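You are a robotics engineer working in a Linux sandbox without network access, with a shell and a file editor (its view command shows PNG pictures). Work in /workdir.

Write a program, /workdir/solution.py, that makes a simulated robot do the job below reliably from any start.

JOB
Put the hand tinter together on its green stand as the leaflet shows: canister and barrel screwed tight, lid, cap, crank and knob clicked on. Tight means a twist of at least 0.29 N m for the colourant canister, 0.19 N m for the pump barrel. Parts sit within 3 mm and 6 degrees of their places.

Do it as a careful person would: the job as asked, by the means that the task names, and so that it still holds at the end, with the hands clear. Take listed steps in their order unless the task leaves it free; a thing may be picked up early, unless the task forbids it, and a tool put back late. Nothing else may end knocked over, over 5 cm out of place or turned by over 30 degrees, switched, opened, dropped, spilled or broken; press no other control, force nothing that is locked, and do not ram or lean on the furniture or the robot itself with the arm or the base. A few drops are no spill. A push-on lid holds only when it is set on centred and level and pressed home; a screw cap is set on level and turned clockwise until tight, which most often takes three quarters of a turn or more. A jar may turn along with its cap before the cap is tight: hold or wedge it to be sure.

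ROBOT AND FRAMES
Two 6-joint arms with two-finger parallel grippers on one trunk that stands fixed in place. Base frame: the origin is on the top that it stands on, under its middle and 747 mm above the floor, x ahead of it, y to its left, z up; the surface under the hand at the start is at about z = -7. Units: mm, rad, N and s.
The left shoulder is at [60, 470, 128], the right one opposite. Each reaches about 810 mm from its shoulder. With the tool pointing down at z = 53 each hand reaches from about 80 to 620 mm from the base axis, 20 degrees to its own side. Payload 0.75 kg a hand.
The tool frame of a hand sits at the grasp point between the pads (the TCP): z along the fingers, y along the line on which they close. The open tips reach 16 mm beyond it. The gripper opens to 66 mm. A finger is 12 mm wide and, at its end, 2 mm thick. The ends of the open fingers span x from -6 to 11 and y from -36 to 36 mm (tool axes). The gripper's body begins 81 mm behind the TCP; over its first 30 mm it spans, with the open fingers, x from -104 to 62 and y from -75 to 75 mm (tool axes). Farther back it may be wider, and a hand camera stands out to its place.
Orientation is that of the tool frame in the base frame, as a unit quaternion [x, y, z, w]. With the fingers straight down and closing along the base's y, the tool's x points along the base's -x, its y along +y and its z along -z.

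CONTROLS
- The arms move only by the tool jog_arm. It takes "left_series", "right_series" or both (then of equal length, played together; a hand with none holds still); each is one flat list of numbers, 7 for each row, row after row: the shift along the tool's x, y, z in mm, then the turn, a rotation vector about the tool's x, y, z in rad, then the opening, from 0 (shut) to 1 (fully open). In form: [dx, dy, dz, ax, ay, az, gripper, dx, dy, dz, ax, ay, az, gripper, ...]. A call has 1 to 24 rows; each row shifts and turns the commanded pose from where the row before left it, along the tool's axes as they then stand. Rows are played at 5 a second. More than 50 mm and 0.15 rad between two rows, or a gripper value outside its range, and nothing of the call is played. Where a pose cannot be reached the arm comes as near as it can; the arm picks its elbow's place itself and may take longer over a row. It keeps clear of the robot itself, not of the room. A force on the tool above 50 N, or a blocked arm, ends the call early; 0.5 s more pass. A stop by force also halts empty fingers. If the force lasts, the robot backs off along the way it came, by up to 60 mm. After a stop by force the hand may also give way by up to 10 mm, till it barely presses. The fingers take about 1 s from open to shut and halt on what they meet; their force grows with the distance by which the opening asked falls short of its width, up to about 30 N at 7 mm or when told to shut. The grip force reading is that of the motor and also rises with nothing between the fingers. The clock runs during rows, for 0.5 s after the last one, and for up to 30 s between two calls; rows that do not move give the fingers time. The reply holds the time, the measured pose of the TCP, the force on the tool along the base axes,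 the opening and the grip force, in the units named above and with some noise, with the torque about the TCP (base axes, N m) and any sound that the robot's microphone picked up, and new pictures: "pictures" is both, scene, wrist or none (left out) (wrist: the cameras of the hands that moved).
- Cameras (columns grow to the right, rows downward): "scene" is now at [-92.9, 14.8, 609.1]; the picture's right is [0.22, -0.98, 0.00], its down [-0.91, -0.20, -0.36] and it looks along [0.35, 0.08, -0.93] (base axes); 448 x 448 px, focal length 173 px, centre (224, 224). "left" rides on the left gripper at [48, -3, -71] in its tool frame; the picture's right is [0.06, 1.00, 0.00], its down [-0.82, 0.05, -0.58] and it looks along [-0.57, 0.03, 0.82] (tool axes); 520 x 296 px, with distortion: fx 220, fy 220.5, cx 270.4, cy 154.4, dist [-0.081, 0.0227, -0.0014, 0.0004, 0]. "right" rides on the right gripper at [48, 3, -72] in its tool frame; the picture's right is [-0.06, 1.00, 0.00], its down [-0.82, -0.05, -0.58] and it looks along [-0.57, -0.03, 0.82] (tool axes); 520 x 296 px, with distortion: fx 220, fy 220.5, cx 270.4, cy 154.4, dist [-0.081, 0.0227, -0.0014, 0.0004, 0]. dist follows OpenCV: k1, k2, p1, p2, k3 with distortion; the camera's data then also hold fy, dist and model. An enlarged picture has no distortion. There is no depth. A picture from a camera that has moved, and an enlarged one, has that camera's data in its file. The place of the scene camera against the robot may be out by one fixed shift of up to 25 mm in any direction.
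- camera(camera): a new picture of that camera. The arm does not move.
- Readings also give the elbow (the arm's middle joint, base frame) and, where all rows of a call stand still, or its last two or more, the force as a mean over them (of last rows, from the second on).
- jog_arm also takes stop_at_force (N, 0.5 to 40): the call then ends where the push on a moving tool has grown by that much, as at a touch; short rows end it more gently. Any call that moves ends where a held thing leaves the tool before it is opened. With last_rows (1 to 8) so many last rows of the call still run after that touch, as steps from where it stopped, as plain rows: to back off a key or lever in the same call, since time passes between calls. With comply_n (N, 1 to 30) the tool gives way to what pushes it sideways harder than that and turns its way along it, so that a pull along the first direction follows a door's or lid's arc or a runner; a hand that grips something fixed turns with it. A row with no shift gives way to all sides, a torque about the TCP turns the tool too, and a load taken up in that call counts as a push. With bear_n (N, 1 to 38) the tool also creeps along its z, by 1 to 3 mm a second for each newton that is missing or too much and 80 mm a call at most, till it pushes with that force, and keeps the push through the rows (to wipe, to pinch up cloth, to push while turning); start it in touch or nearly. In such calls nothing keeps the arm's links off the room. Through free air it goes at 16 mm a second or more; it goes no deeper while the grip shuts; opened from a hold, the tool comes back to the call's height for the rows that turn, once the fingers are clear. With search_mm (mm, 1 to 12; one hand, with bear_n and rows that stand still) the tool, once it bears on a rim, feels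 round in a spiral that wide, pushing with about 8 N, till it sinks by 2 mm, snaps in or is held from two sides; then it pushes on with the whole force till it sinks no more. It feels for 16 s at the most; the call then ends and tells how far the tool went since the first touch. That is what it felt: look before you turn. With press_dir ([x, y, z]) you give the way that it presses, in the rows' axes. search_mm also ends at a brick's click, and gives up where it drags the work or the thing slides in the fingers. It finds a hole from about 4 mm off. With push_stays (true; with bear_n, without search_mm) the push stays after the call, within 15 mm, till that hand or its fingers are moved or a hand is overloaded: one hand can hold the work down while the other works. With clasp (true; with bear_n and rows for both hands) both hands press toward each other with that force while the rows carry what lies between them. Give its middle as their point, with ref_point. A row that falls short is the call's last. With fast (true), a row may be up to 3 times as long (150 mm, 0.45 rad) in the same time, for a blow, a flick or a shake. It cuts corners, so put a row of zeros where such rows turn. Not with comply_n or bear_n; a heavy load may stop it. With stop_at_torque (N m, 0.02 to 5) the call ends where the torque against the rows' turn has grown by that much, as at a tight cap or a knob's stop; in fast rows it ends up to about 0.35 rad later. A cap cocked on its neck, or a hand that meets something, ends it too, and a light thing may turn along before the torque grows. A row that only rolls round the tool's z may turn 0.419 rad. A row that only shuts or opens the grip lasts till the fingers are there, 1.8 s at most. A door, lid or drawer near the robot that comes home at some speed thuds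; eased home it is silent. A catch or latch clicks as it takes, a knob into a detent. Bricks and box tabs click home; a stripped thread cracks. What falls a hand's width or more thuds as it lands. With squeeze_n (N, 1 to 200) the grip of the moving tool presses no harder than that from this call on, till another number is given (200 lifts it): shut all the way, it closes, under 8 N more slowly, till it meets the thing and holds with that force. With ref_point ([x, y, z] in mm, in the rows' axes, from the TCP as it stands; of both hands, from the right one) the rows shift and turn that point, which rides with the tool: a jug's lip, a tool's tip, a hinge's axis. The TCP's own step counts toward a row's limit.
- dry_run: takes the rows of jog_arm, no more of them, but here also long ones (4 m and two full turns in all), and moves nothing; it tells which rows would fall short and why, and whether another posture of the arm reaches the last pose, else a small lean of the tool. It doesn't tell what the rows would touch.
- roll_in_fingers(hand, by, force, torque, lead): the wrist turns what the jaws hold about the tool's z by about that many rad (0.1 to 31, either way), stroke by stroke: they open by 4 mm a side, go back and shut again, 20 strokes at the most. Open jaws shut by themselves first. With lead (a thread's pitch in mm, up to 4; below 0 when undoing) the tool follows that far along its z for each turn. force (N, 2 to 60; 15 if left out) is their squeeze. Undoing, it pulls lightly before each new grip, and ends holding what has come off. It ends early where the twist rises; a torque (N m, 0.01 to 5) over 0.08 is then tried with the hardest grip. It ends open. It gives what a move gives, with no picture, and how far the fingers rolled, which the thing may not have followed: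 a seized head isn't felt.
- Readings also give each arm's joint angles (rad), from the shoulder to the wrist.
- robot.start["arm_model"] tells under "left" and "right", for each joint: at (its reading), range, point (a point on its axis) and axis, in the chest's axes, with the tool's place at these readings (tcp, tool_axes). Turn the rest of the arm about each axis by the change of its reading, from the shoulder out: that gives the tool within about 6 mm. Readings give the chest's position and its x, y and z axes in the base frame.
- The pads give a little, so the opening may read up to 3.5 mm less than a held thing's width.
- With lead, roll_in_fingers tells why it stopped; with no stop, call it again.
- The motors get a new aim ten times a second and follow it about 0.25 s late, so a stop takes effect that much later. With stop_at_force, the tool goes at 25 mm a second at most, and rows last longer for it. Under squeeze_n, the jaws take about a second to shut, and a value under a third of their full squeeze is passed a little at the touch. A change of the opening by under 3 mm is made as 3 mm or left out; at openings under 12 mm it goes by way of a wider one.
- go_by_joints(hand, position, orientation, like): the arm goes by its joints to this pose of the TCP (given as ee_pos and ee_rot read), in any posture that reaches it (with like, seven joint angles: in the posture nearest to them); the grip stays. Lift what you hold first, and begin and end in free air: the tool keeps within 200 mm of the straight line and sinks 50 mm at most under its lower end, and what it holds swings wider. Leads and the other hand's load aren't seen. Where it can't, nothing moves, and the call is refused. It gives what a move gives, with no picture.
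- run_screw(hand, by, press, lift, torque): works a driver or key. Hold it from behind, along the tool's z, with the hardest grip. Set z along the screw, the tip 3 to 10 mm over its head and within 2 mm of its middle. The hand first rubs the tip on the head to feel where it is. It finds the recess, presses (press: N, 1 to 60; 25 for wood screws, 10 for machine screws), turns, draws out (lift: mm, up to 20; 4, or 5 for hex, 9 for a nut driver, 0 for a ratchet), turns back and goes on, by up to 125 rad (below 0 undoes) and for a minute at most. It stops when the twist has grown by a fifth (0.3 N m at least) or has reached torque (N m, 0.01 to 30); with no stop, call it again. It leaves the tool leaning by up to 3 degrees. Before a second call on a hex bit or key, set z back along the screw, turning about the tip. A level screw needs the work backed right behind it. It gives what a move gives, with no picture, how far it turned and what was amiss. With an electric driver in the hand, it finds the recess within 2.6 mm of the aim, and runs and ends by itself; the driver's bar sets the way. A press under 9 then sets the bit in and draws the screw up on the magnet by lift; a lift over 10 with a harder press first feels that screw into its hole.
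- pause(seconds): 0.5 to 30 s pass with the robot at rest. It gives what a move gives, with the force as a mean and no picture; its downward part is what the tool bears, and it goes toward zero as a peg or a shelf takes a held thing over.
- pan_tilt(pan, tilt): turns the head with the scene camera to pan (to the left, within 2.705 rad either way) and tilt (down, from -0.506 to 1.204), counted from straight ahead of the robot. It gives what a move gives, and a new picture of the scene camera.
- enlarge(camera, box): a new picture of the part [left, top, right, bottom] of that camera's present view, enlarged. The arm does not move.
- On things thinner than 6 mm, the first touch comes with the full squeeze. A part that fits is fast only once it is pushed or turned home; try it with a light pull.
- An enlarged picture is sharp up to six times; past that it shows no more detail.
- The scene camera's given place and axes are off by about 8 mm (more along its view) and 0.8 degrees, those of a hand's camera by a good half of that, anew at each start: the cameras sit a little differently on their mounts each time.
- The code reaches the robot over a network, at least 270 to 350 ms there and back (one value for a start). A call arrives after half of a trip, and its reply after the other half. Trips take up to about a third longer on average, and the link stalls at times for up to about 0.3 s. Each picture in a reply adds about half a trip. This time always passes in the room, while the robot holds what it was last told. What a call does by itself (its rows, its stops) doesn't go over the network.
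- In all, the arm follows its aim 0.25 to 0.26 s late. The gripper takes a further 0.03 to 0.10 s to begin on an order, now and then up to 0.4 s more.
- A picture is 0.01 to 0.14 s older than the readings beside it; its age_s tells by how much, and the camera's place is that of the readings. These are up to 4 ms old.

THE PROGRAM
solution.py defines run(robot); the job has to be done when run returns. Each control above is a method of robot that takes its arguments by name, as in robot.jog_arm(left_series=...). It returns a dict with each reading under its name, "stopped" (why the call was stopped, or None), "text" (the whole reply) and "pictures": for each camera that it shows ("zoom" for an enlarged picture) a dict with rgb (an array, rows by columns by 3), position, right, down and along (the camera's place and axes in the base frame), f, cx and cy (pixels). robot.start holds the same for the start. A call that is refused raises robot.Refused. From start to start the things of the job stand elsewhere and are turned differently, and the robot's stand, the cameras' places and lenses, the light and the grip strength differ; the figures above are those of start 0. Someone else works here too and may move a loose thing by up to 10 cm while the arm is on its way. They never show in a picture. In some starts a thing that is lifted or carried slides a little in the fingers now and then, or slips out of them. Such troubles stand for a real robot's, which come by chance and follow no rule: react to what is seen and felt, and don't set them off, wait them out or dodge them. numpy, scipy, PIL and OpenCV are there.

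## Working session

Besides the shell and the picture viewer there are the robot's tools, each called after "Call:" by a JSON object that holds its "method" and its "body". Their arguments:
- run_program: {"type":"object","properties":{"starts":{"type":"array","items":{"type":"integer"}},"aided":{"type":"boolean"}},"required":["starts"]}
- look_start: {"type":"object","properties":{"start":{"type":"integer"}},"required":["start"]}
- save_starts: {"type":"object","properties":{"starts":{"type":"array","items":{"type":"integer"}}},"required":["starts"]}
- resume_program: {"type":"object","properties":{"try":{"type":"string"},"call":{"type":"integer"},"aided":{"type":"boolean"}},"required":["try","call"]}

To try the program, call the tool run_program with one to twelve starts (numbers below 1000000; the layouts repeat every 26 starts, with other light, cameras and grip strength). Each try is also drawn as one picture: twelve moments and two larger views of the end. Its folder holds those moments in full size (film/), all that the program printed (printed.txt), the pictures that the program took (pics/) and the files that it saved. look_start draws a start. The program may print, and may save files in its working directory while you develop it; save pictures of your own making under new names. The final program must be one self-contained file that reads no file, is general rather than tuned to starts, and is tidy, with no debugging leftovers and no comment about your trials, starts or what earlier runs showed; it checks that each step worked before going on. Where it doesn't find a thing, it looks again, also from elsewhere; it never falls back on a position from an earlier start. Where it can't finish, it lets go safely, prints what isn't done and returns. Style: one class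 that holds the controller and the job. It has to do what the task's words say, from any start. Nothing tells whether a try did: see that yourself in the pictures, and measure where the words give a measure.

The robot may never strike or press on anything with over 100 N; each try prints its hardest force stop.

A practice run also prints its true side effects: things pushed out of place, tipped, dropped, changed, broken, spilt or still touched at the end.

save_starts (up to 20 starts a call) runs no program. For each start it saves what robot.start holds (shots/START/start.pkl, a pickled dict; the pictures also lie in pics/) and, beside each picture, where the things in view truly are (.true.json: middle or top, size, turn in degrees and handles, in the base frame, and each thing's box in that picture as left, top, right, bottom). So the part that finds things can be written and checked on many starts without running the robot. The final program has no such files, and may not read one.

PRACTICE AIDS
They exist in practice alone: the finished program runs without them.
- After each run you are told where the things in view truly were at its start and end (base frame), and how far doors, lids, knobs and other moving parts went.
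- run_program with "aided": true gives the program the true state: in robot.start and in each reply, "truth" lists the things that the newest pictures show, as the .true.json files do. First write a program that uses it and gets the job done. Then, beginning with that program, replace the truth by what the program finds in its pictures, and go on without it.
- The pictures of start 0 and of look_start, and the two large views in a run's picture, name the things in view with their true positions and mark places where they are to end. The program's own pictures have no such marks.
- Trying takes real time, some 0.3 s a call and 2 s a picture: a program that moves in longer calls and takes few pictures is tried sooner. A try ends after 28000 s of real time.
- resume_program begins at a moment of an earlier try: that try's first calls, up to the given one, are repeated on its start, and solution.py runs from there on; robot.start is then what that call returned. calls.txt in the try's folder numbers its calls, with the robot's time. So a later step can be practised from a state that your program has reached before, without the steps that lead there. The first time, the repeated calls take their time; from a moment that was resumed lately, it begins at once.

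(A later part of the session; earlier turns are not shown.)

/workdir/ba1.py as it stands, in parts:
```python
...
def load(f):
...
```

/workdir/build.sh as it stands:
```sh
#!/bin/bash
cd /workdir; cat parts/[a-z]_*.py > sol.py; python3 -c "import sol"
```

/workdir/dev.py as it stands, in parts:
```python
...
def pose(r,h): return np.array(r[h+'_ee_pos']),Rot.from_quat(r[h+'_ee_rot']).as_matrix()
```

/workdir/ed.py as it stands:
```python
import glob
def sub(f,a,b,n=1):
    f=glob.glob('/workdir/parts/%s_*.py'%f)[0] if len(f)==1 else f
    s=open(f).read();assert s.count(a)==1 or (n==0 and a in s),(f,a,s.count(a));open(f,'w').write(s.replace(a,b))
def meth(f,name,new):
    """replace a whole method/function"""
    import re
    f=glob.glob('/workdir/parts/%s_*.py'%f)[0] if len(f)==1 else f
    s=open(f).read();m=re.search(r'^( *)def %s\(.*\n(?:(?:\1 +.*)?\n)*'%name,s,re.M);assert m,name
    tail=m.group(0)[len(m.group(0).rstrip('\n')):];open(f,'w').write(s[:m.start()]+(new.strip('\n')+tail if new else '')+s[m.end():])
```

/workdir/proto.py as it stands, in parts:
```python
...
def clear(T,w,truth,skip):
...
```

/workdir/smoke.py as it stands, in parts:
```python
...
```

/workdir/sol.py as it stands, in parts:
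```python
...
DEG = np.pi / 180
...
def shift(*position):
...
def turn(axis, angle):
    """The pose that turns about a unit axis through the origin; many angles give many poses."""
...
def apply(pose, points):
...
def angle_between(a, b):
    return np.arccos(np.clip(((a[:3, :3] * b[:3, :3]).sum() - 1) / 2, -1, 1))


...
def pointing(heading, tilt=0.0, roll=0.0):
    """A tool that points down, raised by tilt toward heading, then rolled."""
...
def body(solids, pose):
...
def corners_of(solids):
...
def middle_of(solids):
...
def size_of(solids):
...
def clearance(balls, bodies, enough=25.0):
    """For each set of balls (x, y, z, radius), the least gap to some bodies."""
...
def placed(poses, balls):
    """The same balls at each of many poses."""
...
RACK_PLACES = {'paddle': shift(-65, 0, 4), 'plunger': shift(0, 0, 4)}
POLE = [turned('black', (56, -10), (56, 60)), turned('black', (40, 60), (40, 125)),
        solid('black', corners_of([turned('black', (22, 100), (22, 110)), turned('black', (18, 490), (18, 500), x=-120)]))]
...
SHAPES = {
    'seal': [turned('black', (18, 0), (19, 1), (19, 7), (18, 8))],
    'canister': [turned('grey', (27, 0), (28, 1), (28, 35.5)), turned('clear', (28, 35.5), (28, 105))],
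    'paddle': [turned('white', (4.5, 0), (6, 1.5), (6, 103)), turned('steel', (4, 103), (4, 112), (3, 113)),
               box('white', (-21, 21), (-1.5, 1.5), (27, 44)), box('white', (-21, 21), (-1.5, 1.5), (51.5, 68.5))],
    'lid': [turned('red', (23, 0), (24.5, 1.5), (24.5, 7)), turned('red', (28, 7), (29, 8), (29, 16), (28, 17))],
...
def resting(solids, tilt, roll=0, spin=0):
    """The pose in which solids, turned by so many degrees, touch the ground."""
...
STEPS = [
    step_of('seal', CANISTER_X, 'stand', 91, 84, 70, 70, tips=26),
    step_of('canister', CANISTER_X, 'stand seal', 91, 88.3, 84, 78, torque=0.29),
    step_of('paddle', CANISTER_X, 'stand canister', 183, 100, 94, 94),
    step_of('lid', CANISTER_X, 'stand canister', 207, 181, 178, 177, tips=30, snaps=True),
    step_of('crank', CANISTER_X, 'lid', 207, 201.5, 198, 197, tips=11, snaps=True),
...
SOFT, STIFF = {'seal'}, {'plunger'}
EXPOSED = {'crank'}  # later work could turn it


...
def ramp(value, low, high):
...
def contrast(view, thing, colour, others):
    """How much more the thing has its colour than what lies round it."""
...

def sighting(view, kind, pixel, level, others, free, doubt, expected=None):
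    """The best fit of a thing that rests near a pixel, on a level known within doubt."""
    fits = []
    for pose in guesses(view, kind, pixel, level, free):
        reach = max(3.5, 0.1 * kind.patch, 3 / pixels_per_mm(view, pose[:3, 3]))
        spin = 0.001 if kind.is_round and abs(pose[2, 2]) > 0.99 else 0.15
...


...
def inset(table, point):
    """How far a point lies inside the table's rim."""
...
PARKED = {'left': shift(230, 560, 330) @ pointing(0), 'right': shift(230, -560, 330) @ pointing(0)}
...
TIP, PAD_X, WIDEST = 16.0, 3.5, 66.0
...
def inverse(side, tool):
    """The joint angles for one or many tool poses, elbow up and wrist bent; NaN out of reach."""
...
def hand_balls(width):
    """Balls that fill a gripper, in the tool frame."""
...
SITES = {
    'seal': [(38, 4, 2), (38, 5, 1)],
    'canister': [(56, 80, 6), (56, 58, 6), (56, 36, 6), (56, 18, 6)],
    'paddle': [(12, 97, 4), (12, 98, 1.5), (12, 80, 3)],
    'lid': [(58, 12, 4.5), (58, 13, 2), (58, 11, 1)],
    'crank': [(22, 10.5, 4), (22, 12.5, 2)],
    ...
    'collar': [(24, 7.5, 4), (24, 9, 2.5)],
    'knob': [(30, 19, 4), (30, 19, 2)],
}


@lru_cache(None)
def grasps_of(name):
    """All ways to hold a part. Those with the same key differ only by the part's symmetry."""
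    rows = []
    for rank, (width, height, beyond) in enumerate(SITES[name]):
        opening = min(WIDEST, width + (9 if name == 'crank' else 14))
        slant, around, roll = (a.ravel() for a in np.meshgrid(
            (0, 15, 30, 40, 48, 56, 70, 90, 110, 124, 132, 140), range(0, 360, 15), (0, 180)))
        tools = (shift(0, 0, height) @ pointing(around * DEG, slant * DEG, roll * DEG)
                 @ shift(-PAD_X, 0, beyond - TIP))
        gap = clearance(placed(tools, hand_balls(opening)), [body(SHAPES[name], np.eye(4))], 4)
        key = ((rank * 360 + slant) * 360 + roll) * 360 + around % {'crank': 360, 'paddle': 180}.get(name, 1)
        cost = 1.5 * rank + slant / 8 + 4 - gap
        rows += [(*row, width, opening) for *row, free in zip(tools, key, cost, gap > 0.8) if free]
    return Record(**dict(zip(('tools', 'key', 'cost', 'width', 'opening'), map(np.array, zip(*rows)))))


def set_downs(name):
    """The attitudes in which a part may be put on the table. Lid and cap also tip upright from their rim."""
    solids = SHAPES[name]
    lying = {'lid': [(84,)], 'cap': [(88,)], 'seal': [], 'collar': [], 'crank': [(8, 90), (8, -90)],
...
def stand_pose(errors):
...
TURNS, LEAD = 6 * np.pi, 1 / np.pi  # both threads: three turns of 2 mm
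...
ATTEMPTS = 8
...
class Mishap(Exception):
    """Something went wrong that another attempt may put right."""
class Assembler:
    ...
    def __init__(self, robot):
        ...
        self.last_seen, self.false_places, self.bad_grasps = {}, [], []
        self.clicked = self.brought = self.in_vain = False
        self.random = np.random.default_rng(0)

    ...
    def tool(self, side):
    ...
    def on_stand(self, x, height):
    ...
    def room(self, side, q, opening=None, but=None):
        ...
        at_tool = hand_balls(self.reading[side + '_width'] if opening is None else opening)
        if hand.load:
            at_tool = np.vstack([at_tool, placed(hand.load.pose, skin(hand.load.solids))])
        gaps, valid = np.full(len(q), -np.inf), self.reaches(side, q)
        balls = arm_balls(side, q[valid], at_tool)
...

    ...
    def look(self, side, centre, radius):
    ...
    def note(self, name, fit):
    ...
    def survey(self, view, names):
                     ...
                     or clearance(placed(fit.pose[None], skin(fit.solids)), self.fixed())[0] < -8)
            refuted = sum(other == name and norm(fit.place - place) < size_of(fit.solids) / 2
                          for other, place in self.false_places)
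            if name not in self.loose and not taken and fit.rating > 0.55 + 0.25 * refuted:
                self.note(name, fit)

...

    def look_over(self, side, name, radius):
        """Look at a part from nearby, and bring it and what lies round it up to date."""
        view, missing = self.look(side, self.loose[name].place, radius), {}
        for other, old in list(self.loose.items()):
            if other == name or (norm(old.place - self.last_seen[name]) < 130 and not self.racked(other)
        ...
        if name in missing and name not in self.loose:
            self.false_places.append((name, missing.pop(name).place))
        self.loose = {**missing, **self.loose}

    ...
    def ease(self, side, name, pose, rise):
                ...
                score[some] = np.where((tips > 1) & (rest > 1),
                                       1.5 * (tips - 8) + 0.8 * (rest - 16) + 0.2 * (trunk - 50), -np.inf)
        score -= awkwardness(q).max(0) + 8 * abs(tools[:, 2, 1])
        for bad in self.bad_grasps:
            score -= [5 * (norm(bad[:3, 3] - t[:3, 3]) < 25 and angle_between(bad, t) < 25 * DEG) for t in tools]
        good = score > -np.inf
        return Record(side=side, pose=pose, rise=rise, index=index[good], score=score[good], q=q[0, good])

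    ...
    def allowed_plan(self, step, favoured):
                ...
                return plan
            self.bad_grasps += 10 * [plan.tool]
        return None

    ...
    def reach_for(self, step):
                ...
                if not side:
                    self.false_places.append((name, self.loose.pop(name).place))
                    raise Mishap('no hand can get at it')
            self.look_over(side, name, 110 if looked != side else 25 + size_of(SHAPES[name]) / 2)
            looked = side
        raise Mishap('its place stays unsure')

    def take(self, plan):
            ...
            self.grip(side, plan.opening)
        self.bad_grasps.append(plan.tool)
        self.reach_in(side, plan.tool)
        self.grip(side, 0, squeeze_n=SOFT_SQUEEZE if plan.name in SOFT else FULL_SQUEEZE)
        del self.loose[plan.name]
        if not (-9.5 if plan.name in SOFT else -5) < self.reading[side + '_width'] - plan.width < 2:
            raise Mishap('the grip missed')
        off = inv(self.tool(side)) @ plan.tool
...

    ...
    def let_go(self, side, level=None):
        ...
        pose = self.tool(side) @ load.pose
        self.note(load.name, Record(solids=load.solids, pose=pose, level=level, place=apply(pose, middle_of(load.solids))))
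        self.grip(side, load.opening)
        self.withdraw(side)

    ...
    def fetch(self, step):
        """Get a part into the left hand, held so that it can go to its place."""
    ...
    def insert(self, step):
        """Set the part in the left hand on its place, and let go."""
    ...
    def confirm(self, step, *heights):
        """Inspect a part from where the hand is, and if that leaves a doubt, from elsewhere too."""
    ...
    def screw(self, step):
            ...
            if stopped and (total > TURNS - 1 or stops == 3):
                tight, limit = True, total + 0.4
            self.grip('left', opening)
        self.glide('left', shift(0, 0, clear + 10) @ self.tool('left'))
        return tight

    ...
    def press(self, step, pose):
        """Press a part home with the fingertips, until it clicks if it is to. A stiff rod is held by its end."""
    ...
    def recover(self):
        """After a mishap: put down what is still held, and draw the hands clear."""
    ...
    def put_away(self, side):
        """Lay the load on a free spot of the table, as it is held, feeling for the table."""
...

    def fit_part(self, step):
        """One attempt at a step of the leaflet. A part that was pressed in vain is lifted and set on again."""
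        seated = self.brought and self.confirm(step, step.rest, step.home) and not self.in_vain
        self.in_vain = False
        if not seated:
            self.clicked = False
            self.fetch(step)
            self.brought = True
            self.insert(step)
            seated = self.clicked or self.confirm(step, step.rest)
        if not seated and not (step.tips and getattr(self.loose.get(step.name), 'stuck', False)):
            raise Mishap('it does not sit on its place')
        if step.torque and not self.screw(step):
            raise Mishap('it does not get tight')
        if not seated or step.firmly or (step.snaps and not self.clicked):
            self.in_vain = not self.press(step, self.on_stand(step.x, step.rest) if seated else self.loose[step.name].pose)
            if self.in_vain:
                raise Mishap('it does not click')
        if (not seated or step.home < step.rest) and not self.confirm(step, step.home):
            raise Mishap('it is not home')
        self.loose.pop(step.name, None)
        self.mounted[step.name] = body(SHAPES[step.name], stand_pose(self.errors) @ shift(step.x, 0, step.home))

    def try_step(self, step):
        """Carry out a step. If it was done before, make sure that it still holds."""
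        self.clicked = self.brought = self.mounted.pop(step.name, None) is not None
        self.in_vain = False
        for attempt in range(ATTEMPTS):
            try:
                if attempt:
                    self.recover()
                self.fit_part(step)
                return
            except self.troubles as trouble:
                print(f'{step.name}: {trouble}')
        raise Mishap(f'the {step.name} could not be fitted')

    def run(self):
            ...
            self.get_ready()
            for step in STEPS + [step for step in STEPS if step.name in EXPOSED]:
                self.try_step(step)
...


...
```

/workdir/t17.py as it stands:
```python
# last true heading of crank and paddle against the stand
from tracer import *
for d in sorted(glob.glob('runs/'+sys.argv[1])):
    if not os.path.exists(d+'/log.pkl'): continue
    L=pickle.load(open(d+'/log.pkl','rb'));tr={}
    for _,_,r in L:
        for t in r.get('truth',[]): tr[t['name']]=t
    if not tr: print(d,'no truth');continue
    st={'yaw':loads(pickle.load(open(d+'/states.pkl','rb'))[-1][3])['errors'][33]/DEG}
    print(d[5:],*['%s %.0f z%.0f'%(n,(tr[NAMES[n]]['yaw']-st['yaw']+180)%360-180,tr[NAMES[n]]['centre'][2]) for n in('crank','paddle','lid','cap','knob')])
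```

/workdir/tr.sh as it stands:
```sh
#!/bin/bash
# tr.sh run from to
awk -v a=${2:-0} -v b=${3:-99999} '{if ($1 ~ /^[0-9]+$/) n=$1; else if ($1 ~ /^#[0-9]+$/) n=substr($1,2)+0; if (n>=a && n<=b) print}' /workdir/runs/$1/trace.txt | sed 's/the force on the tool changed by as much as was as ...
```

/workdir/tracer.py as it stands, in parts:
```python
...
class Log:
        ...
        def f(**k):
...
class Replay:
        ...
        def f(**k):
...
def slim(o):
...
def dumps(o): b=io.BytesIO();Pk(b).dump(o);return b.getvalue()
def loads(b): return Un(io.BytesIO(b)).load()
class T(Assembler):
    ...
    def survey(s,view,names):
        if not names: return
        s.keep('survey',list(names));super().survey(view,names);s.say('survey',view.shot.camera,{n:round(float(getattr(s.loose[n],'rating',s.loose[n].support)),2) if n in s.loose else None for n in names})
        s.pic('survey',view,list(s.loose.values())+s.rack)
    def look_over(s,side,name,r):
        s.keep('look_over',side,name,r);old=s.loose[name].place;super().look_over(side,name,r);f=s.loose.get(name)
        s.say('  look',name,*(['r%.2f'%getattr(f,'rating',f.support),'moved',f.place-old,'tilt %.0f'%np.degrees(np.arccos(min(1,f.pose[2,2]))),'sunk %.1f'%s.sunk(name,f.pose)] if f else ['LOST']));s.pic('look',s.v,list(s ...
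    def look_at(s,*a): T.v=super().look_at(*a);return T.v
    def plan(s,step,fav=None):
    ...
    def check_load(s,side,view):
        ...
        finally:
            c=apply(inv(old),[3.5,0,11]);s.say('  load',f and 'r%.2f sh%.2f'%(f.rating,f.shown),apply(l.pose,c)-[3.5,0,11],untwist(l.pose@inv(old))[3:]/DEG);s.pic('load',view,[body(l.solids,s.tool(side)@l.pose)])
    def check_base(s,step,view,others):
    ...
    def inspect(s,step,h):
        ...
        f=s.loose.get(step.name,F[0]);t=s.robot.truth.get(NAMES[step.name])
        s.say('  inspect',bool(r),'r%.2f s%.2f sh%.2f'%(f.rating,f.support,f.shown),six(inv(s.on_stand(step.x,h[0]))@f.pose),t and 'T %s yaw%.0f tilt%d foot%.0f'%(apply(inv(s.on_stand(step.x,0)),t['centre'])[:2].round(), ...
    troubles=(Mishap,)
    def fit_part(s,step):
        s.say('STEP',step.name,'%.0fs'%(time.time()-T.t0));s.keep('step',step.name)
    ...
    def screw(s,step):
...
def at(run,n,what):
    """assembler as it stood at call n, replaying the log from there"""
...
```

```bash
cd /workdir && cat > /tmp/e.py <<'E'
from ed import *
sub('b',"EXPOSED = {'crank'}  # later work could turn it\n","")
meth('e','grasps_of','''
def grasps_of(name):
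    """All ways to hold a part. Those with the same key differ only by the part's symmetry."""
    across = (0, 15, 30, 40, 48, 56, 70, 90, 110, 124, 132, 140), (0, 180)
    sites = [(0, *site, *across, 0) for site in SITES[name]]
    sites += [(*HANDLES[name], *across, 12)] if name in HANDLES else []
    sites += [(0, FACES[name], FACES[name] / 2, 3, (90,), (90, 270), 4)] if name in FACES else []
    rows = []
    for rank, (x, width, height, beyond, slants, rolls, makeshift) in enumerate(sites):
        opening = min(WIDEST, width + (9 if name == 'crank' else 14))
        slant, around, roll = (a.ravel() for a in np.meshgrid(slants, range(0, 360, 15), rolls))
        tools = (shift(x, 0, height) @ pointing(around * DEG, slant * DEG, roll * DEG)
                 @ shift(-PAD_X, 0, beyond - TIP))
        gap = clearance(placed(tools, hand_balls(opening)), [body(SHAPES[name], np.eye(4))], 4)
        key = ((rank * 360 + slant) * 360 + roll) * 360 + around % {'crank': 360, 'paddle': 180}.get(name, 1)
        cost = 1.5 * rank + makeshift + slant / 8 + 4 - gap
        rows += [(*row, width, opening) for *row, free in zip(tools, key, cost, gap > 0.8) if free]
    return Record(**dict(zip(('tools', 'key', 'cost', 'width', 'opening'), map(np.array, zip(*rows)))))
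''')
sub('e',"""    'knob': [(30, 19, 4), (30, 19, 2)],
}
""","""    'knob': [(30, 19, 4), (30, 19, 2)],
}
# To get a part out of a corner, it may also be held by a handle (x, then as above) or by its end faces (width).
HANDLES = {'crank': (35, 12, 19, 3)}
FACES = {'crank': 16.5, 'valve': 24, 'knob': 26}
""")
sub('h',"""1.5 * (tips - 8) + 0.8 * (rest - 16) + 0.2 * (trunk - 50), -np.inf)""",
"""1.5 * (tips - 8) + 0.8 * (rest - 16) - (50 - trunk) ** 3 / 1500, -np.inf)""")
sub('h',"""        for bad in self.bad_grasps:
            score -= [5 * (norm(bad[:3, 3] - t[:3, 3]) < 25 and angle_between(bad, t) < 25 * DEG) for t in tools]
""","""        for bad, near, cost in self.bad_grasps:
            score[(norm((tools - bad)[:, :3, 3], axis=1) < near) & (angle_between(tools, bad) < near * DEG)] -= cost
""")
sub('a',"np.arccos(np.clip(((a[:3, :3] * b[:3, :3]).sum() - 1) / 2, -1, 1))","np.arccos(np.clip(((a * b)[..., :3, :3].sum((-2, -1)) - 1) / 2, -1, 1))")
sub('h',"self.bad_grasps += 10 * [plan.tool]","self.bad_grasps += [(plan.tool, 10, np.inf), (plan.tool, 25, 5)]")
sub('h',"self.bad_grasps.append(plan.tool)","self.bad_grasps.append((plan.tool, 25, 5))")
sub('h',"""        self.note(load.name, Record(solids=load.solids, pose=pose, level=level, place=apply(pose, middle_of(load.solids))))
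""","""        self.note(load.name, Record(solids=load.solids, pose=pose, level=level, rating=0.0,
                                    place=apply(pose, middle_of(load.solids))))
""")
sub('tracer.py',"(f.rating,f.support,f.shown)","(f.rating,getattr(f,'support',-1),getattr(f,'shown',-1))")
sub('tracer.py',"getattr(s.loose[n],'rating',s.loose[n].support)","s.loose[n].rating")
sub('tracer.py',"getattr(f,'rating',f.support)","f.rating")
meth('h','fit_part','''
    def fit_part(self, step):
        """One attempt at a step of the leaflet.

        A part that was pressed in vain is lifted and set on again; one that has clicked or got tight never is.
        """
        fast = self.clicked or self.tight
        seated = fast or (self.brought and self.confirm(step, step.rest, step.home) and not self.in_vain)
        self.in_vain = False
        if not seated:
            self.fetch(step)
            self.brought = True
            self.insert(step)
            seated = self.clicked or self.confirm(step, step.rest)
        if not seated and not (step.tips and getattr(self.loose.get(step.name), 'stuck', False)):
            raise Mishap('it does not sit on its place')
        if step.torque and not self.screw(step):
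            raise Mishap('it does not get tight')
        if not seated or step.firmly or (step.snaps and not self.clicked):
            self.in_vain = not self.press(step, self.on_stand(step.x, step.rest) if seated else self.loose[step.name].pose)
            if self.in_vain:
                raise Mishap('it does not click')
        if not (fast or self.clicked or (seated and step.home == step.rest) or self.confirm(step, step.home)):
            raise Mishap('it is not home')
        self.loose.pop(step.name, None)
        self.mounted[step.name] = body(SHAPES[step.name], stand_pose(self.errors) @ shift(step.x, 0, step.home))
''')
meth('h','try_step','''
    def try_step(self, step):
        self.clicked = self.tight = self.brought = self.in_vain = False
        self.bad_grasps.clear()
        for attempt in range(ATTEMPTS):
            try:
                if attempt:
                    self.recover()
                self.fit_part(step)
                return
            except self.troubles as trouble:
                print(f'{step.name}: {trouble}')
        raise Mishap(f'the {step.name} could not be fitted')
''')
sub('h',"for step in STEPS + [step for step in STEPS if step.name in EXPOSED]:","for step in STEPS:")
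sub('f',"self.clicked = self.brought = self.in_vain = False","self.clicked = self.tight = self.brought = self.in_vain = False")
sub('h',"""                tight, limit = True, total + 0.4
""","""                tight, limit = True, total + 0.4
                self.tight |= total > TURNS - 1
""")
sub('h',"""            if hand.load:
                self.put_away(side)
""","""            if hand.load and self.clicked:
                self.let_go(side)
            elif hand.load:
                self.put_away(side)
""")
E
./py /tmp/e.py && ./build.sh && cat > /tmp/a.py <<'E'
from tracer import *
a,_=at('049_start6',304,'plan');a.bad_grasps=[]
st=STEPS[4]
for i in range(4):
    p=a.plan(st,None);print(p.score,p.direct,p.width,p.tool[:3,3],p.tool[:3,2],clearance(placed(p.tool[None],hand_balls(p.opening)),a.trunk,80))
    if p.direct: break
    a.note('crank',Record(solids=SHAPES['crank'],pose=p.goal,place=apply(p.goal,middle_of(SHAPES['crank'])),level=a.table.height))
E
./py /tmp/a.py; grep -h "heard" runs/04*/trace.txt | sed 's/.*heard: //; s/ F .*//' | sort | uniq -c; ./tr.sh 049_start12 90 135; ./tr.sh 049_start38 90 135
```

```text
 304 t556   plan left via [435.1 463.5] z0.0 -44.8 6.6s
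-44.76212961181329 False 16.5 [218.9 457.4   8.4] [-0.4  0.1 -0.9] [43.]
 304 t556   plan left via [435. 450.] z1.0 -18.2 6.4s
-18.18815831239486 False 22.0 [436.  438.    4.4] [-0.1  0.8 -0.6] [80.]
-1.8358101812910468 True 22.0 [438.5 450.    9.7] [-0.  0. -1.] [80.]
      2 pop
    114 snap
      2 thud
 97 t254 lower 9 [-40.1 1.7 67.5] ok F [-1.0, 1.8, 9.9]
 101 t258 base s0.79 sh0.40 [-0.1 -0.2 1.1]
 101 t258 inspect True r0.83 s0.78 sh1.00 [-0. 0.7 0.6] [ 0. -0.2 -1.4] T [-1. -4.] yaw-144 tilt0 foot71
 105 t264 base s0.76 sh0.50 [0.4 0. 1. ]
 105 t264 inspect True r0.92 s0.87 sh0.82 [-0. 0.4 0.3] [ 0.1 -0.4 0.2] T [-1. -4.] yaw-144 tilt0 foot71
 105 t264 STEP canister 396s
 110 t272 look canister r0.90 moved [-0.6 0.3 0.5] tilt 90 sunk 0.2
 114 t275 survey left {'canister': None}
 114 t275 look canister LOST
 114 t275 search canister
 122 t285 survey scene {'canister': 0.93, 'paddle': 1.04, 'lid': 0.95, 'crank': 1.08, 'valve': 1.01, 'barrel': 0.8, 'plunger': 1.04, 'cap': 1.11, 'collar': 1.03, 'knob': 1.08}
 127 t313 look canister r0.85 moved [ 0.1 -2.4 -0.1] tilt 90 sunk 0.1
 131 t316 survey left {'canister': None}
 131 t316 look canister LOST
 131 t316 search canister
 92 t242 settle 6 [ 0. 0.4 -5.3] [ 0. -0. -5.6]
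 103 t257 lower 11 [-38.7 0.7 67.7] ok F [-2.4, 1.4, 12.9]
 107 t261 base s0.84 sh0.36 [-0.2 -0.5 0.8]
 107 t261 inspect True r0.98 s0.93 sh1.00 [0.2 0.2 0.5] [ 0.1 -0. 0.3] T [-1. -2.] yaw-140 tilt0 foot70
 107 t261 STEP canister 380s
 113 t271 look canister r1.30 moved [-0.5 -0.5 0.2] tilt 90 sunk -0.4
 117 t275 survey left {'canister': None}
 117 t275 look canister LOST
 117 t275 search canister
 125 t285 survey scene {'canister': 1.16, 'paddle': 1.01, 'lid': 1.0, 'crank': 1.08, 'valve': 0.98, 'barrel': 0.69, 'plunger': 1.01, 'cap': 1.09, 'collar': 1.05, 'knob': 1.07}
 130 t312 look canister r1.31 moved [-0.4 -0.4 0.3] tilt 90 sunk -0.3
 134 t316 survey left {'canister': None}
 134 t316 look canister LOST
 134 t316 search canister
```

```bash
cd /workdir && ./py t7.py 049_start12:110,114 049_start38:113,117
```

```text
049_start12 110 canister r0.90 s0.57 a0.56 c0.36 sh1.0 [-1.  0.  0.] | r0.51 s0.31 a0.32 c0.39 sh1.0 [ 2. -1.  1.] | r0.83 s0.56 a0.55 c0.32 sh1.0 [-1.  1.  1.] | r0.45 s0.35 a0.34 c0.24 sh1.0 [-3. -1.  1.] | r0.76 s0.50 a0.49 c0.35 sh1.0 [ 0. -5.  1.] | r0.62 s0.38 a0.36 c0.42 sh1.0 [-1.  6.  1.] | r0.40 s0.27 a0.27 c0.58 sh0.8 [ 66. -73.   1.] | r0.48 s0.33 a0.34 c0.56 sh0.7 [ 81. -68.   1.] | r0.69 s0.42 a0.40 c0.45 sh1.0 [-1.  4.  1.]
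049_start12 114 canister r0.12 s0.58 a0.57 c-0.21 sh1.0 [0. 0. 0.] | r0.10 s0.33 a0.34 c-0.17 sh1.0 [ 3. -0. -0.] | r0.14 s0.61 a0.60 c-0.20 sh1.0 [0. 1. 0.] | r0.07 s0.34 a0.35 c-0.22 sh1.0 [-3.  1.  0.] | r0.09 s0.42 a0.42 c-0.21 sh1.0 [-1. -3.  0.] | r0.00 s0.23 a0.23 c-0.12 sh1.0 [  4. -29.  -0.] | r0.00 s0.00 a0.00 c-0.03 sh0.0 [ -7798. -27547.    417.] | r0.00 s0.00 a0.00 c0.00 sh0.0 [ 10907. -26473.    200.] | r0.00 s0.23 a0.23 c-0.13 sh1.0 [  4. -29.  -0.]
049_start38 113 canister r1.30 s0.78 a0.78 c0.61 sh1.0 [-0. -0.  0.] | r0.66 s0.40 a0.41 c0.39 sh1.0 [ 2. -2.  1.] | r1.27 s0.76 a0.76 c0.60 sh1.0 [-0.  0.  0.] | r0.60 s0.38 a0.40 c0.34 sh1.0 [-3. -2.  1.] | r0.81 s0.49 a0.48 c0.49 sh1.0 [-0. -5.  0.] | r1.28 s0.77 a0.77 c0.61 sh1.0 [-0. -0.  0.] | r0.24 s0.23 a0.20 c0.16 sh1.0 [-2.  5.  0.] | r0.21 s0.27 a0.25 c0.32 sh1.0 [  2. -12.  25.] | r1.29 s0.78 a0.77 c0.61 sh1.0 [-0. -0.  0.]
049_start38 117 canister r0.09 s0.73 a0.72 c-0.25 sh1.0 [ 0. -0. -0.] | r0.20 s0.42 a0.42 c-0.10 sh1.0 [ 3. -1.  0.] | r0.09 s0.72 a0.71 c-0.25 sh1.0 [0. 0. 0.] | r0.00 s0.37 a0.37 c-0.37 sh1.0 [-3.  0.  0.] | r0.10 s0.42 a0.42 c-0.20 sh1.0 [-1. -4.  0.] | r0.02 s0.17 a0.25 c0.57 sh0.1 [ 57. 118.   1.] | r0.05 s0.13 a0.14 c0.51 sh0.2 [66. 68.  1.] | r0.08 s0.19 a0.20 c0.44 sh0.2 [65. 90. 25.]
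```

View /tmp/m.jpg

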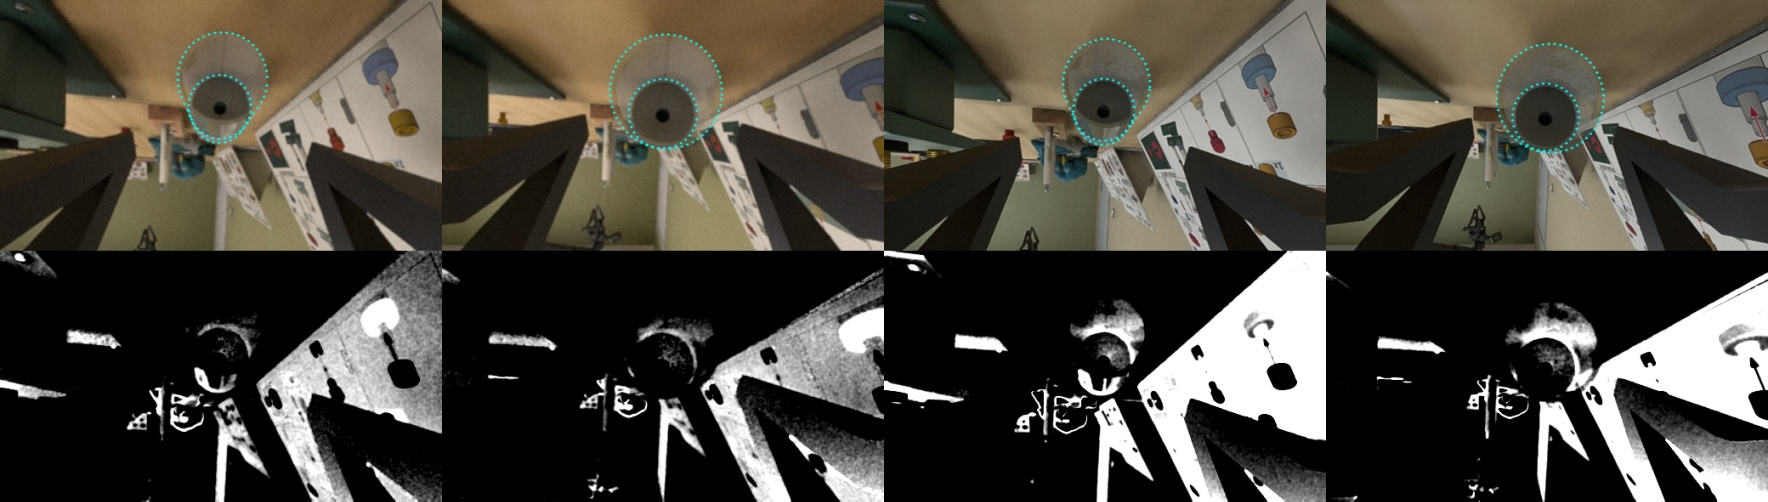

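```bash
cd /workdir && cat > /tmp/e.py <<'E'
from ed import *
meth('d','rated','''
def rated(view, kind, fit, others, expected=np.inf):
    """The fit, with its middle and a rating that is near 1 where the thing truly is.

    The nearer it is to where it is expected, the less its colour counts. Upside down is less likely.
    """
    fit.place = apply(fit.pose, middle_of(fit.solids))
    gap = norm(fit.place - expected)
    coloured = ramp(contrast(view, fit, kind.colour, others), *((-0.3, 0.4) if gap < 25 else (0, 0.65)))
    fit.rating = ((fit.support + fit.all_round) / 2 / kind.usual * max(coloured, 0.72 * (gap < 6))
                  * ramp(fit.shown, 0.1, 0.5) * (0.88 if fit.pose[2, 2] < -0.9 else 1))
    return fit
''')
sub('d',"doubt, expected=None):","doubt, expected=np.inf):")
sub('g',"""            refuted = sum(other == name and norm(fit.place - place) < size_of(fit.solids) / 2
                          for other, place in self.false_places)
            if name not in self.loose and not taken and fit.rating > 0.55 + 0.25 * refuted:
""","""            distrust = sum(amount for other, place, amount in self.false_places
                           if other == name and norm(fit.place - place) < 0.7 * size_of(fit.solids))
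            if name not in self.loose and not taken and fit.rating > 0.55 + distrust and inset(self.table, fit.place) > -15:
""")
sub('g','''    def look_over(self, side, name, radius):
        """Look at a part from nearby, and bring it and what lies round it up to date."""
        view, missing = self.look(side, self.loose[name].place, radius), {}
''','''    def look_over(self, side, name, again):
        """Look at a part from nearby, and bring it and what lies round it up to date."""
        view, missing = self.look(side, self.loose[name].place, 25 + size_of(SHAPES[name]) / 2 if again else 110), {}
''')
sub('g',"self.false_places.append((name, missing.pop(name).place))","self.false_places.append((name, missing.pop(name).place, 0.05 if again else 0.2))")
sub('h',"self.false_places.append((name, self.loose.pop(name).place))","self.false_places.append((name, self.loose.pop(name).place, 0.15))")
sub('h',"""            self.look_over(side, name, 110 if looked != side else 25 + size_of(SHAPES[name]) / 2)
""","""            self.look_over(side, name, looked == side)
            if plan and name not in self.loose:
                self.bad_grasps.append((plan.tool, 25, 5))
""")
sub('h',"""        del self.loose[plan.name]
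        if not (-9.5 if plan.name in SOFT else -5) < self.reading[side + '_width'] - plan.width < 2:
""","""        place = self.loose.pop(plan.name).place
        if not (-9.5 if plan.name in SOFT else -5) < self.reading[side + '_width'] - plan.width < 2:
            self.false_places.append((plan.name, place, 0.08))
""")
sub('t7.py',"e=None","e=np.inf")
E
./py /tmp/e.py && ./build.sh; cat gt.py | head -30; ./py - <<'E'
import json,glob,numpy as np
for s in range(13):
    T={}
    for f in glob.glob(f'shots/{s}/pics/*.true.json'):
        d=json.load(open(f));d=d if isinstance(d,list) else d.get('things',d)
        for t in d: T[t['name']]=t
    print(s,' '.join('%s(%d,%d,%d)'%(k.split()[-1][:4],t['centre'][0],t['centre'][1],t.get('tilt',0)) for k,t in T.items()))
E
```

```text
from cal0 import *
CAL=pickle.load(open('cal.pkl','rb'))
def truth_poses(name,t):
    S=SHAPES[name];m=middle_of(S);c=t['centre']
    if t['tilt']<30: return [shift(*c)@turn(Z,t['yaw']*DEG)@shift(*-m)]
    if name=='crank': return [shift(*c)@turn(Z,(t['yaw']+a)*DEG)@turn(Y,8*DEG)@turn(X,sg*np.pi/2)@shift(*-m) for sg in(1,-1) for a in(0,180)]
    return [shift(*c)@turn(Z,a*DEG)@turn(Y,t['tilt']*DEG)@shift(*-m) for a in range(0,360,10)]
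def first_truth(s):
    import json;tr={}
    L=pickle.load(open(f'runs/016_start{s}/log.pkl','rb'))
    for n,k,r in L:
        for t in r.get('truth',[]): tr.setdefault(t['name']+('2' if t['name']=='leaflet' and t['centre'][1]<-200 else ''),t)
    return tr
def greyness(v,T,name):
    S=SHAPES[name];lab=paint(v,[body(S,T)],lambda s:200 if s.colour=='grey' else 100);L=likeness(v,'grey')
    return L[lab==200].mean() if (lab==200).any() else 0
if __name__=='__main__':
    GT={}
    for s in CAL:
        Zs=zooms(f'016_start{s}');x=CAL[s];tr=first_truth(s);vs=[mkview(z,x) for z in Zs if z.cam=='left']
        for name in SHAPES:
            if NAMES[name] not in tr: continue
            t=tr[NAMES[name]];c=np.array(t['centre']);i=min(range(8,len(vs)),key=lambda i:norm(project(vs[i],c)-vs[i].size/2));v=vs[i]
            if norm(project(v,c)-v.size/2)>100: continue
            Ts=truth_poses(name,t)
            if len(Ts)>4: Ts=sorted(Ts,key=lambda T:-greyness(v,T,name))[:3]
            f=max((refine([v],body(SHAPES[name],T),[body(STAND,standpose(x))],[5,5,1.5,.01,.01,.15],4) for T in Ts),key=lambda f:f.support)
            GT[s,name]=(i,f.pose,f.support);print(s,name,'%.2f'%f.support,apply(f.pose,middle_of(f.solids))-c)
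    pickle.dump(GT,open('gt.pkl','wb'))
0 seal(108,219,0) padd(330,59,0) valv(259,96,0) plun(326,-6,0) coll(431,124,0) cani(74,133,90) lid(403,389,0) cran(167,374,90) barr(218,-85,93) cap(145,1,0) knob(315,148,0) leaf(600,272,0) t-sh(323,-337,0)
1 seal(215,-12,0) padd(278,-32,0) valv(213,-148,0) plun(276,-97,0) coll(87,-14,0) cani(29,147,90) lid(317,224,0) cran(284,417,90) barr(201,-214,93) cap(4,-204,0) knob(240,260,0) leaf(566,14,0) t-sh(282,-428,0)
2 seal(50,167,0) padd(311,-15,0) valv(311,130,0) plun(316,-80,0) coll(209,-8,0) cani(389,286,90) lid(93,336,0) cran(206,360,90) barr(410,-138,93) cap(264,286,0) knob(133,15,0) t-sh(362,-408,0) leaf(596,115,0)
3 seal(360,109,0) padd(327,-46,0) plun(324,-111,0) coll(68,46,0) cani(204,269,90) lid(376,211,0) cran(93,152,90) barr(43,-145,93) cap(407,-24,0) knob(411,-151,0) leaf(593,105,0) t-sh(327,-442,0)
4 seal(16,180,0) padd(300,12,0) valv(279,130,0) plun(315,-51,0) coll(81,157,0) cani(233,297,90) lid(308,210,0) cran(226,392,90) barr(104,-248,93) cap(400,43,0) knob(409,-59,0) leaf(552,177,0) t-sh(412,-368,0)
5 seal(146,361,0) padd(312,16,0) plun(328,-47,0) coll(424,-175,0) cani(275,461,90) lid(315,144,0) cran(290,334,90) barr(441,24,93) cap(19,163,0) knob(223,-12,0) leaf(523,342,0) t-sh(427,-362,0)
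6 seal(378,391,0) padd(334,81,0) plun(317,18,0) coll(163,30,0) cani(406,257,90) lid(363,517,0) cran(221,451,90) barr(96,130,93) cap(223,333,0) knob(382,158,0) leaf(427,-568,0) t-sh(252,-307,0)
7 seal(280,365,0) padd(362,74,0) plun(368,9,0) coll(106,-116,0) cani(266,508,90) lid(42,306,0) cran(362,276,90) barr(226,18,93) cap(165,-81,0) knob(427,105,0) t-sh(418,-318,0) leaf(673,-503,0)
8 seal(123,131,0) padd(339,-43,0) plun(333,-108,0) coll(270,-232,0) cani(62,271,90) lid(304,306,0) cran(351,93,90) barr(122,-37,93) cap(420,148,0) knob(373,23,0) leaf(601,96,0) t-sh(323,-439,0)
9 seal(367,266,0) padd(352,-5,0) valv(404,202,0) plun(350,-70,0) coll(76,-70,0) cani(107,180,90) lid(142,308,0) cran(348,159,90) barr(438,-118,93) cap(257,-195,0) knob(422,47,0) t-sh(359,-401,0) leaf(588,-617,0)
10 seal(157,67,0) padd(371,-5,0) valv(514,-37,0) plun(370,-70,0) coll(466,7,0) cani(313,314,90) lid(430,250,0) cran(382,493,90) barr(96,-25,93) cap(144,232,0) knob(236,-99,0) leaf(637,243,0) t-sh(385,-401,0)
11 seal(398,290,0) padd(363,-26,0) valv(373,38,0) plun(356,-91,0) coll(452,141,0) cani(181,23,90) lid(340,452,0) cran(195,375,90) barr(251,-110,93) cap(204,289,0) knob(388,172,0) leaf(612,58,0)
12 seal(101,231,0) padd(372,64,0) plun(369,-1,0) coll(176,178,0) cani(441,231,90) lid(153,316,0) cran(371,392,90) barr(377,-136,93) cap(439,-59,0) knob(256,-133,0) t-sh(370,-332,0) leaf(619,144,0)
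```

```bash
cd /workdir && nproc && cat > t18.py <<'E'
# synthetic layouts: is there a chain of plans for each part?
from tracer import *
T.say=lambda *x:None;T.keep=lambda *x:None
RUNS=['049_start%d'%s for s in(52,53,54,29,56,31,6,33,35,36,12)]+['044_start34','044_start37']
def first(run):
    S=pickle.load(open(f'runs/{run}/states.pkl','rb'));x=[x for x in S if x[1]=='step'][0];a=T.__new__(T);vars(a).update(loads(x[3]));a.states=[];a.bad_grasps=[]
    a.joints=lambda side:inverse(side,PARKED[side]);return a
def flat(b): return np.float32(apply(b.pose,corners_of(b.solids))[:,:2])
def gap(p,q):
    A,B=cv2.convexHull(flat(p)),cv2.convexHull(flat(q))
    return min(min(-cv2.pointPolygonTest(B,(float(x),float(y)),True) for x,y in np.r_[A[:,0],A.mean(0)]),min(-cv2.pointPolygonTest(A,(float(x),float(y)),True) for x,y in np.r_[B[:,0],B.mean(0)]))
def ground(a): return {'stand':a.mounted['stand'],'rack':a.rack[0],'pole':body(POLE[:1],np.eye(4)),**{'%s%d'%(f.solids[0].colour,i):f for i,f in enumerate(a.furniture)}}
if sys.argv[1]=='gaps':
    for run in RUNS:
        a=first(run);L={k:v for k,v in a.loose.items() if k not in RACK_PLACES}
        G=sorted((gap(p,q),k,j) for k,p in L.items() for j,q in {**ground(a),**L}.items() if j not in L or j<k)
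        print(run[9:],' '.join('%s-%s %.0f'%(k,j,g) for g,k,j in G[:6]))
    sys.exit()
for seed in range(int(sys.argv[1]),int(sys.argv[2])):
    R=np.random.default_rng(seed);a=first(RUNS[seed%13]);G=list(ground(a).values());a.loose={k:v for k,v in a.loose.items() if k in RACK_PLACES}
    for name in ('canister','barrel','lid','crank','seal','cap','knob','collar','valve'):
        S=SHAPES[name];att={'canister':[(90,)],'barrel':[(92.6,)],'crank':[(8,90),(8,-90)]}.get(name,[(0,)])
        for _ in range(3000):
            P=shift(R.uniform(0,500),R.uniform(-250,520),a.table.height)@turn(Z,R.uniform(0,6.3))@resting(S,*att[R.integers(len(att))]);b=body(S,P);c=apply(P,middle_of(S))
            if 80<norm(c[:2])<635 and c[0]>0 and all(gap(b,q)>12 for q in G): break
        G.append(b);a.note(name,Record(solids=S,pose=P,place=c,level=a.table.height))
    out=[]
    for st in STEPS:
        ch=[];c=a.loose[st.name].place;worst=0
        for i in range(5):
            p=a.plan(st,None);ch.append('%s%s%.0f'%(p.side[0],'D' if p.direct else 'v%.0f:'%np.degrees(np.arccos(p.goal[2,2].clip(-1,1))),p.score) if p else 'XX');worst=min(worst,p.score if p else -999)
            if not p or p.direct: break
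            a.note(st.name,Record(solids=SHAPES[st.name],pose=p.goal,place=apply(p.goal,middle_of(SHAPES[st.name])),level=a.table.height))
        if worst<-35 or len(ch)>2: out.append('%s(%.0f,%.0f) %s'%(st.name,*c[:2],'>'.join(ch)))
        if not p: pickle.dump(dumps({k:slim(v) for k,v in vars(a).items() if k!='joints'}),open(f'/tmp/xx_{seed}_{st.name}.pkl','wb'))
        a.loose.pop(st.name,None);a.mounted[st.name]=body(SHAPES[st.name],a.on_stand(st.x,st.home))
    print(seed,' | '.join(out),flush=True)
E
./py t18.py gaps; (timeout 500 ./py t18.py 0 20 > /tmp/s1.txt 2>&1 &  timeout 500 ./py t18.py 20 40 > /tmp/s2.txt 2>&1; wait); cat /tmp/s1.txt /tmp/s2.txt
```

```text
2
52 crank-slate3 -6 knob-stand 5 seal-canister 18 valve-stand 25 canister-pole 33 valve-rack 46
53 collar-pole 24 seal-rack 25 seal-stand 29 knob-stand 29 valve-rack 34 barrel-rack 34
54 lid-slate3 1 knob-stand 18 crank-slate3 32 barrel-rack 38 collar-stand 38 cap-stand 44
29 barrel-pole -1 canister-stand 5 collar-pole 15 valve-stand 35 seal-stand 47 valve-crank 48
56 canister-stand 12 collar-stand 15 crank-canister 37 seal-collar 39 valve-stand 40 valve-lid 48
31 seal-slate4 -18 valve-pole 22 lid-stand 45 canister-slate4 46 crank-canister 49 barrel-white0 50
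6 cap-stand 1 canister-stand 8 crank-slate3 33 knob-canister 41 knob-rack 47 seal-stand 48
33 lid-slate4 30 crank-stand 33 knob-rack 33 seal-stand 34 canister-slate4 38 collar-cap 42
35 crank-stand 3 lid-slate3 27 collar-pole 33 seal-stand 36 valve-crank 38 barrel-rack 41
36 canister-stand 17 barrel-pole 34 seal-barrel 41 valve-collar 45 seal-stand 46 lid-canister 48
12 barrel-rack 2 lid-slate3 21 cap-rack 35 collar-stand 39 seal-lid 51 lid-stand 53
34 crank-stand 15 knob-rack 30 collar-rack 41 canister-slate3 41 crank-cap 44 knob-crank 46
37 crank-slate3 1 canister-stand 19 knob-stand 29 valve-rack 32 valve-stand 36 crank-cap 42
0 
1 
2 cap(94,16) lD-36
3 crank(169,-7) lv90:-45>lD-11
4 
5 
6 crank(424,63) lv90:-37>lD-11
7 
8 
9 
10 
11 
12 
13 
14 
15 
16 
17 
18 crank(45,-131) rv90:-43>lD-14
19 crank(338,-177) rv90:-50>lv0:-24>lD-2
20 
21 
22 
23 
24 
25 
26 
27 
28 
29 
30 
31 
32 
33 
34 crank(294,-256) rv90:-35>lD-14
35 
36 
37 
38 
39 crank(253,-97) rv90:-39>lD-20
```

```bash
cd /workdir && ./py - <<'E'
from ed import *
sub('t18.py',"all(gap(b,q)>12 for q in G): break","all(gap(b,q)>18 for q in G[n0:]) and 1<min(gap(b,q)+15*(q.solids[0].colour=='slate')-35*(q.solids[0].colour in('white','teal')) for q in G[:n0])<10: break")
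sub('t18.py',"G=list(ground(a).values());","G=list(ground(a).values());n0=len(G);")
E
(timeout 570 ./py t18.py 100 113 > /tmp/s1.txt 2>&1 &  timeout 570 ./py t18.py 113 126 > /tmp/s2.txt 2>&1; wait); cat /tmp/s1.txt /tmp/s2.txt
```

```text
100 seal(45,353) lD-79 | cap(122,358) lD-40
101 
102 crank(170,463) XX
103 
104 crank(80,11) lD-49 | cap(84,356) lD-78
105 crank(147,350) lv90:-48>lD-12
106 
107 canister(39,-82) rv90:-52>lD-9 | crank(243,223) lv90:-52>lD-14
108 lid(48,80) lD-50 | valve(166,498) lD-82
109 valve(122,77) lv0:-51>lD-7 | knob(171,469) lD-80
110 crank(431,-87) rv90:-45>lv0:-20>lD-2 | collar(172,490) lD-72
111 crank(283,104) rv90:-52>lD-12 | valve(165,456) XX
112 cap(5,357) lD-86
113 barrel(32,-108) rv93:-35>lD-9
114 crank(111,352) lD-61
115 
116 seal(73,355) lD-84 | crank(92,-1) lv90:-44>lD-19
117 crank(165,508) XX
118 crank(316,-185) rv90:-43>lD-15 | barrel(234,-136) rv0:-35>lD-4
119 knob(172,508) lD-39
120 seal(172,500) lD-66 | collar(82,358) lD-93
121 crank(87,-1) lv90:-89>lD-12
122 canister(66,342) lD-57
123 cap(171,399) lD-36 | collar(133,358) lD-46 | knob(168,470) lD-92
124 seal(10,357) lD-101 | crank(499,88) lv90:-38>lD-11 | valve(169,423) lD-48
125 crank(67,353) lv90:-99>lD-11
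```

```bash
cd /workdir
./py smoke.py 049_start29
```

```text
ready 0 -> 65 done | Traceback (most recent call last):
  File "/workdir/smoke.py", line 18, in <module>
    a,_=at(run,n,'step');attempt(args[0],lambda:a.fit_part([s for s in STEPS if s.name==args[0]][0]),a)
                         ~~~~~~~^^^^^^^^^^^^^^^^^^^^^^^^^^^^^^^^^^^^^^^^^^^^^^^^^^^^^^^^^^^^^^^^^^^^^^^
  File "/workdir/smoke.py", line 9, in attempt
    with contextlib.redirect_stdout(b): f()
                                        ~^^
  File "/workdir/smoke.py", line 18, in <lambda>
    a,_=at(run,n,'step');attempt(args[0],lambda:a.fit_part([s for s in STEPS if s.name==args[0]][0]),a)
                                                ~~~~~~~~~~^^^^^^^^^^^^^^^^^^^^^^^^^^^^^^^^^^^^^^^^^^
  File "/workdir/tracer.py", line 100, in fit_part
    try: return super().fit_part(step)
                ~~~~~~~~~~~~~~~~^^^^^^
  File "/workdir/sol.py", line 1916, in fit_part
    fast = self.clicked or self.tight
                           ^^^^^^^^^^
AttributeError: 'T' object has no attribute 'tight'
```

```bash
cd /workdir && sed -i "s/^    out='.'$/    out='.';tight=False/" tracer.py && ./py smoke.py 049_start29 x
```

```text
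seal 65 -> 112 done | canister 112 -> 191 done | paddle 191 -> 277 done | lid 277 -> 331 done | crank 332 -> 416 done | valve 417 -> 456 done | barrel 456 -> 645 done | plunger 645 -> 695 done | cap 695 -> 761 done | collar 762 -> 808 done | knob 808 -> 949 done | crank 950 -> 950 done | 
```

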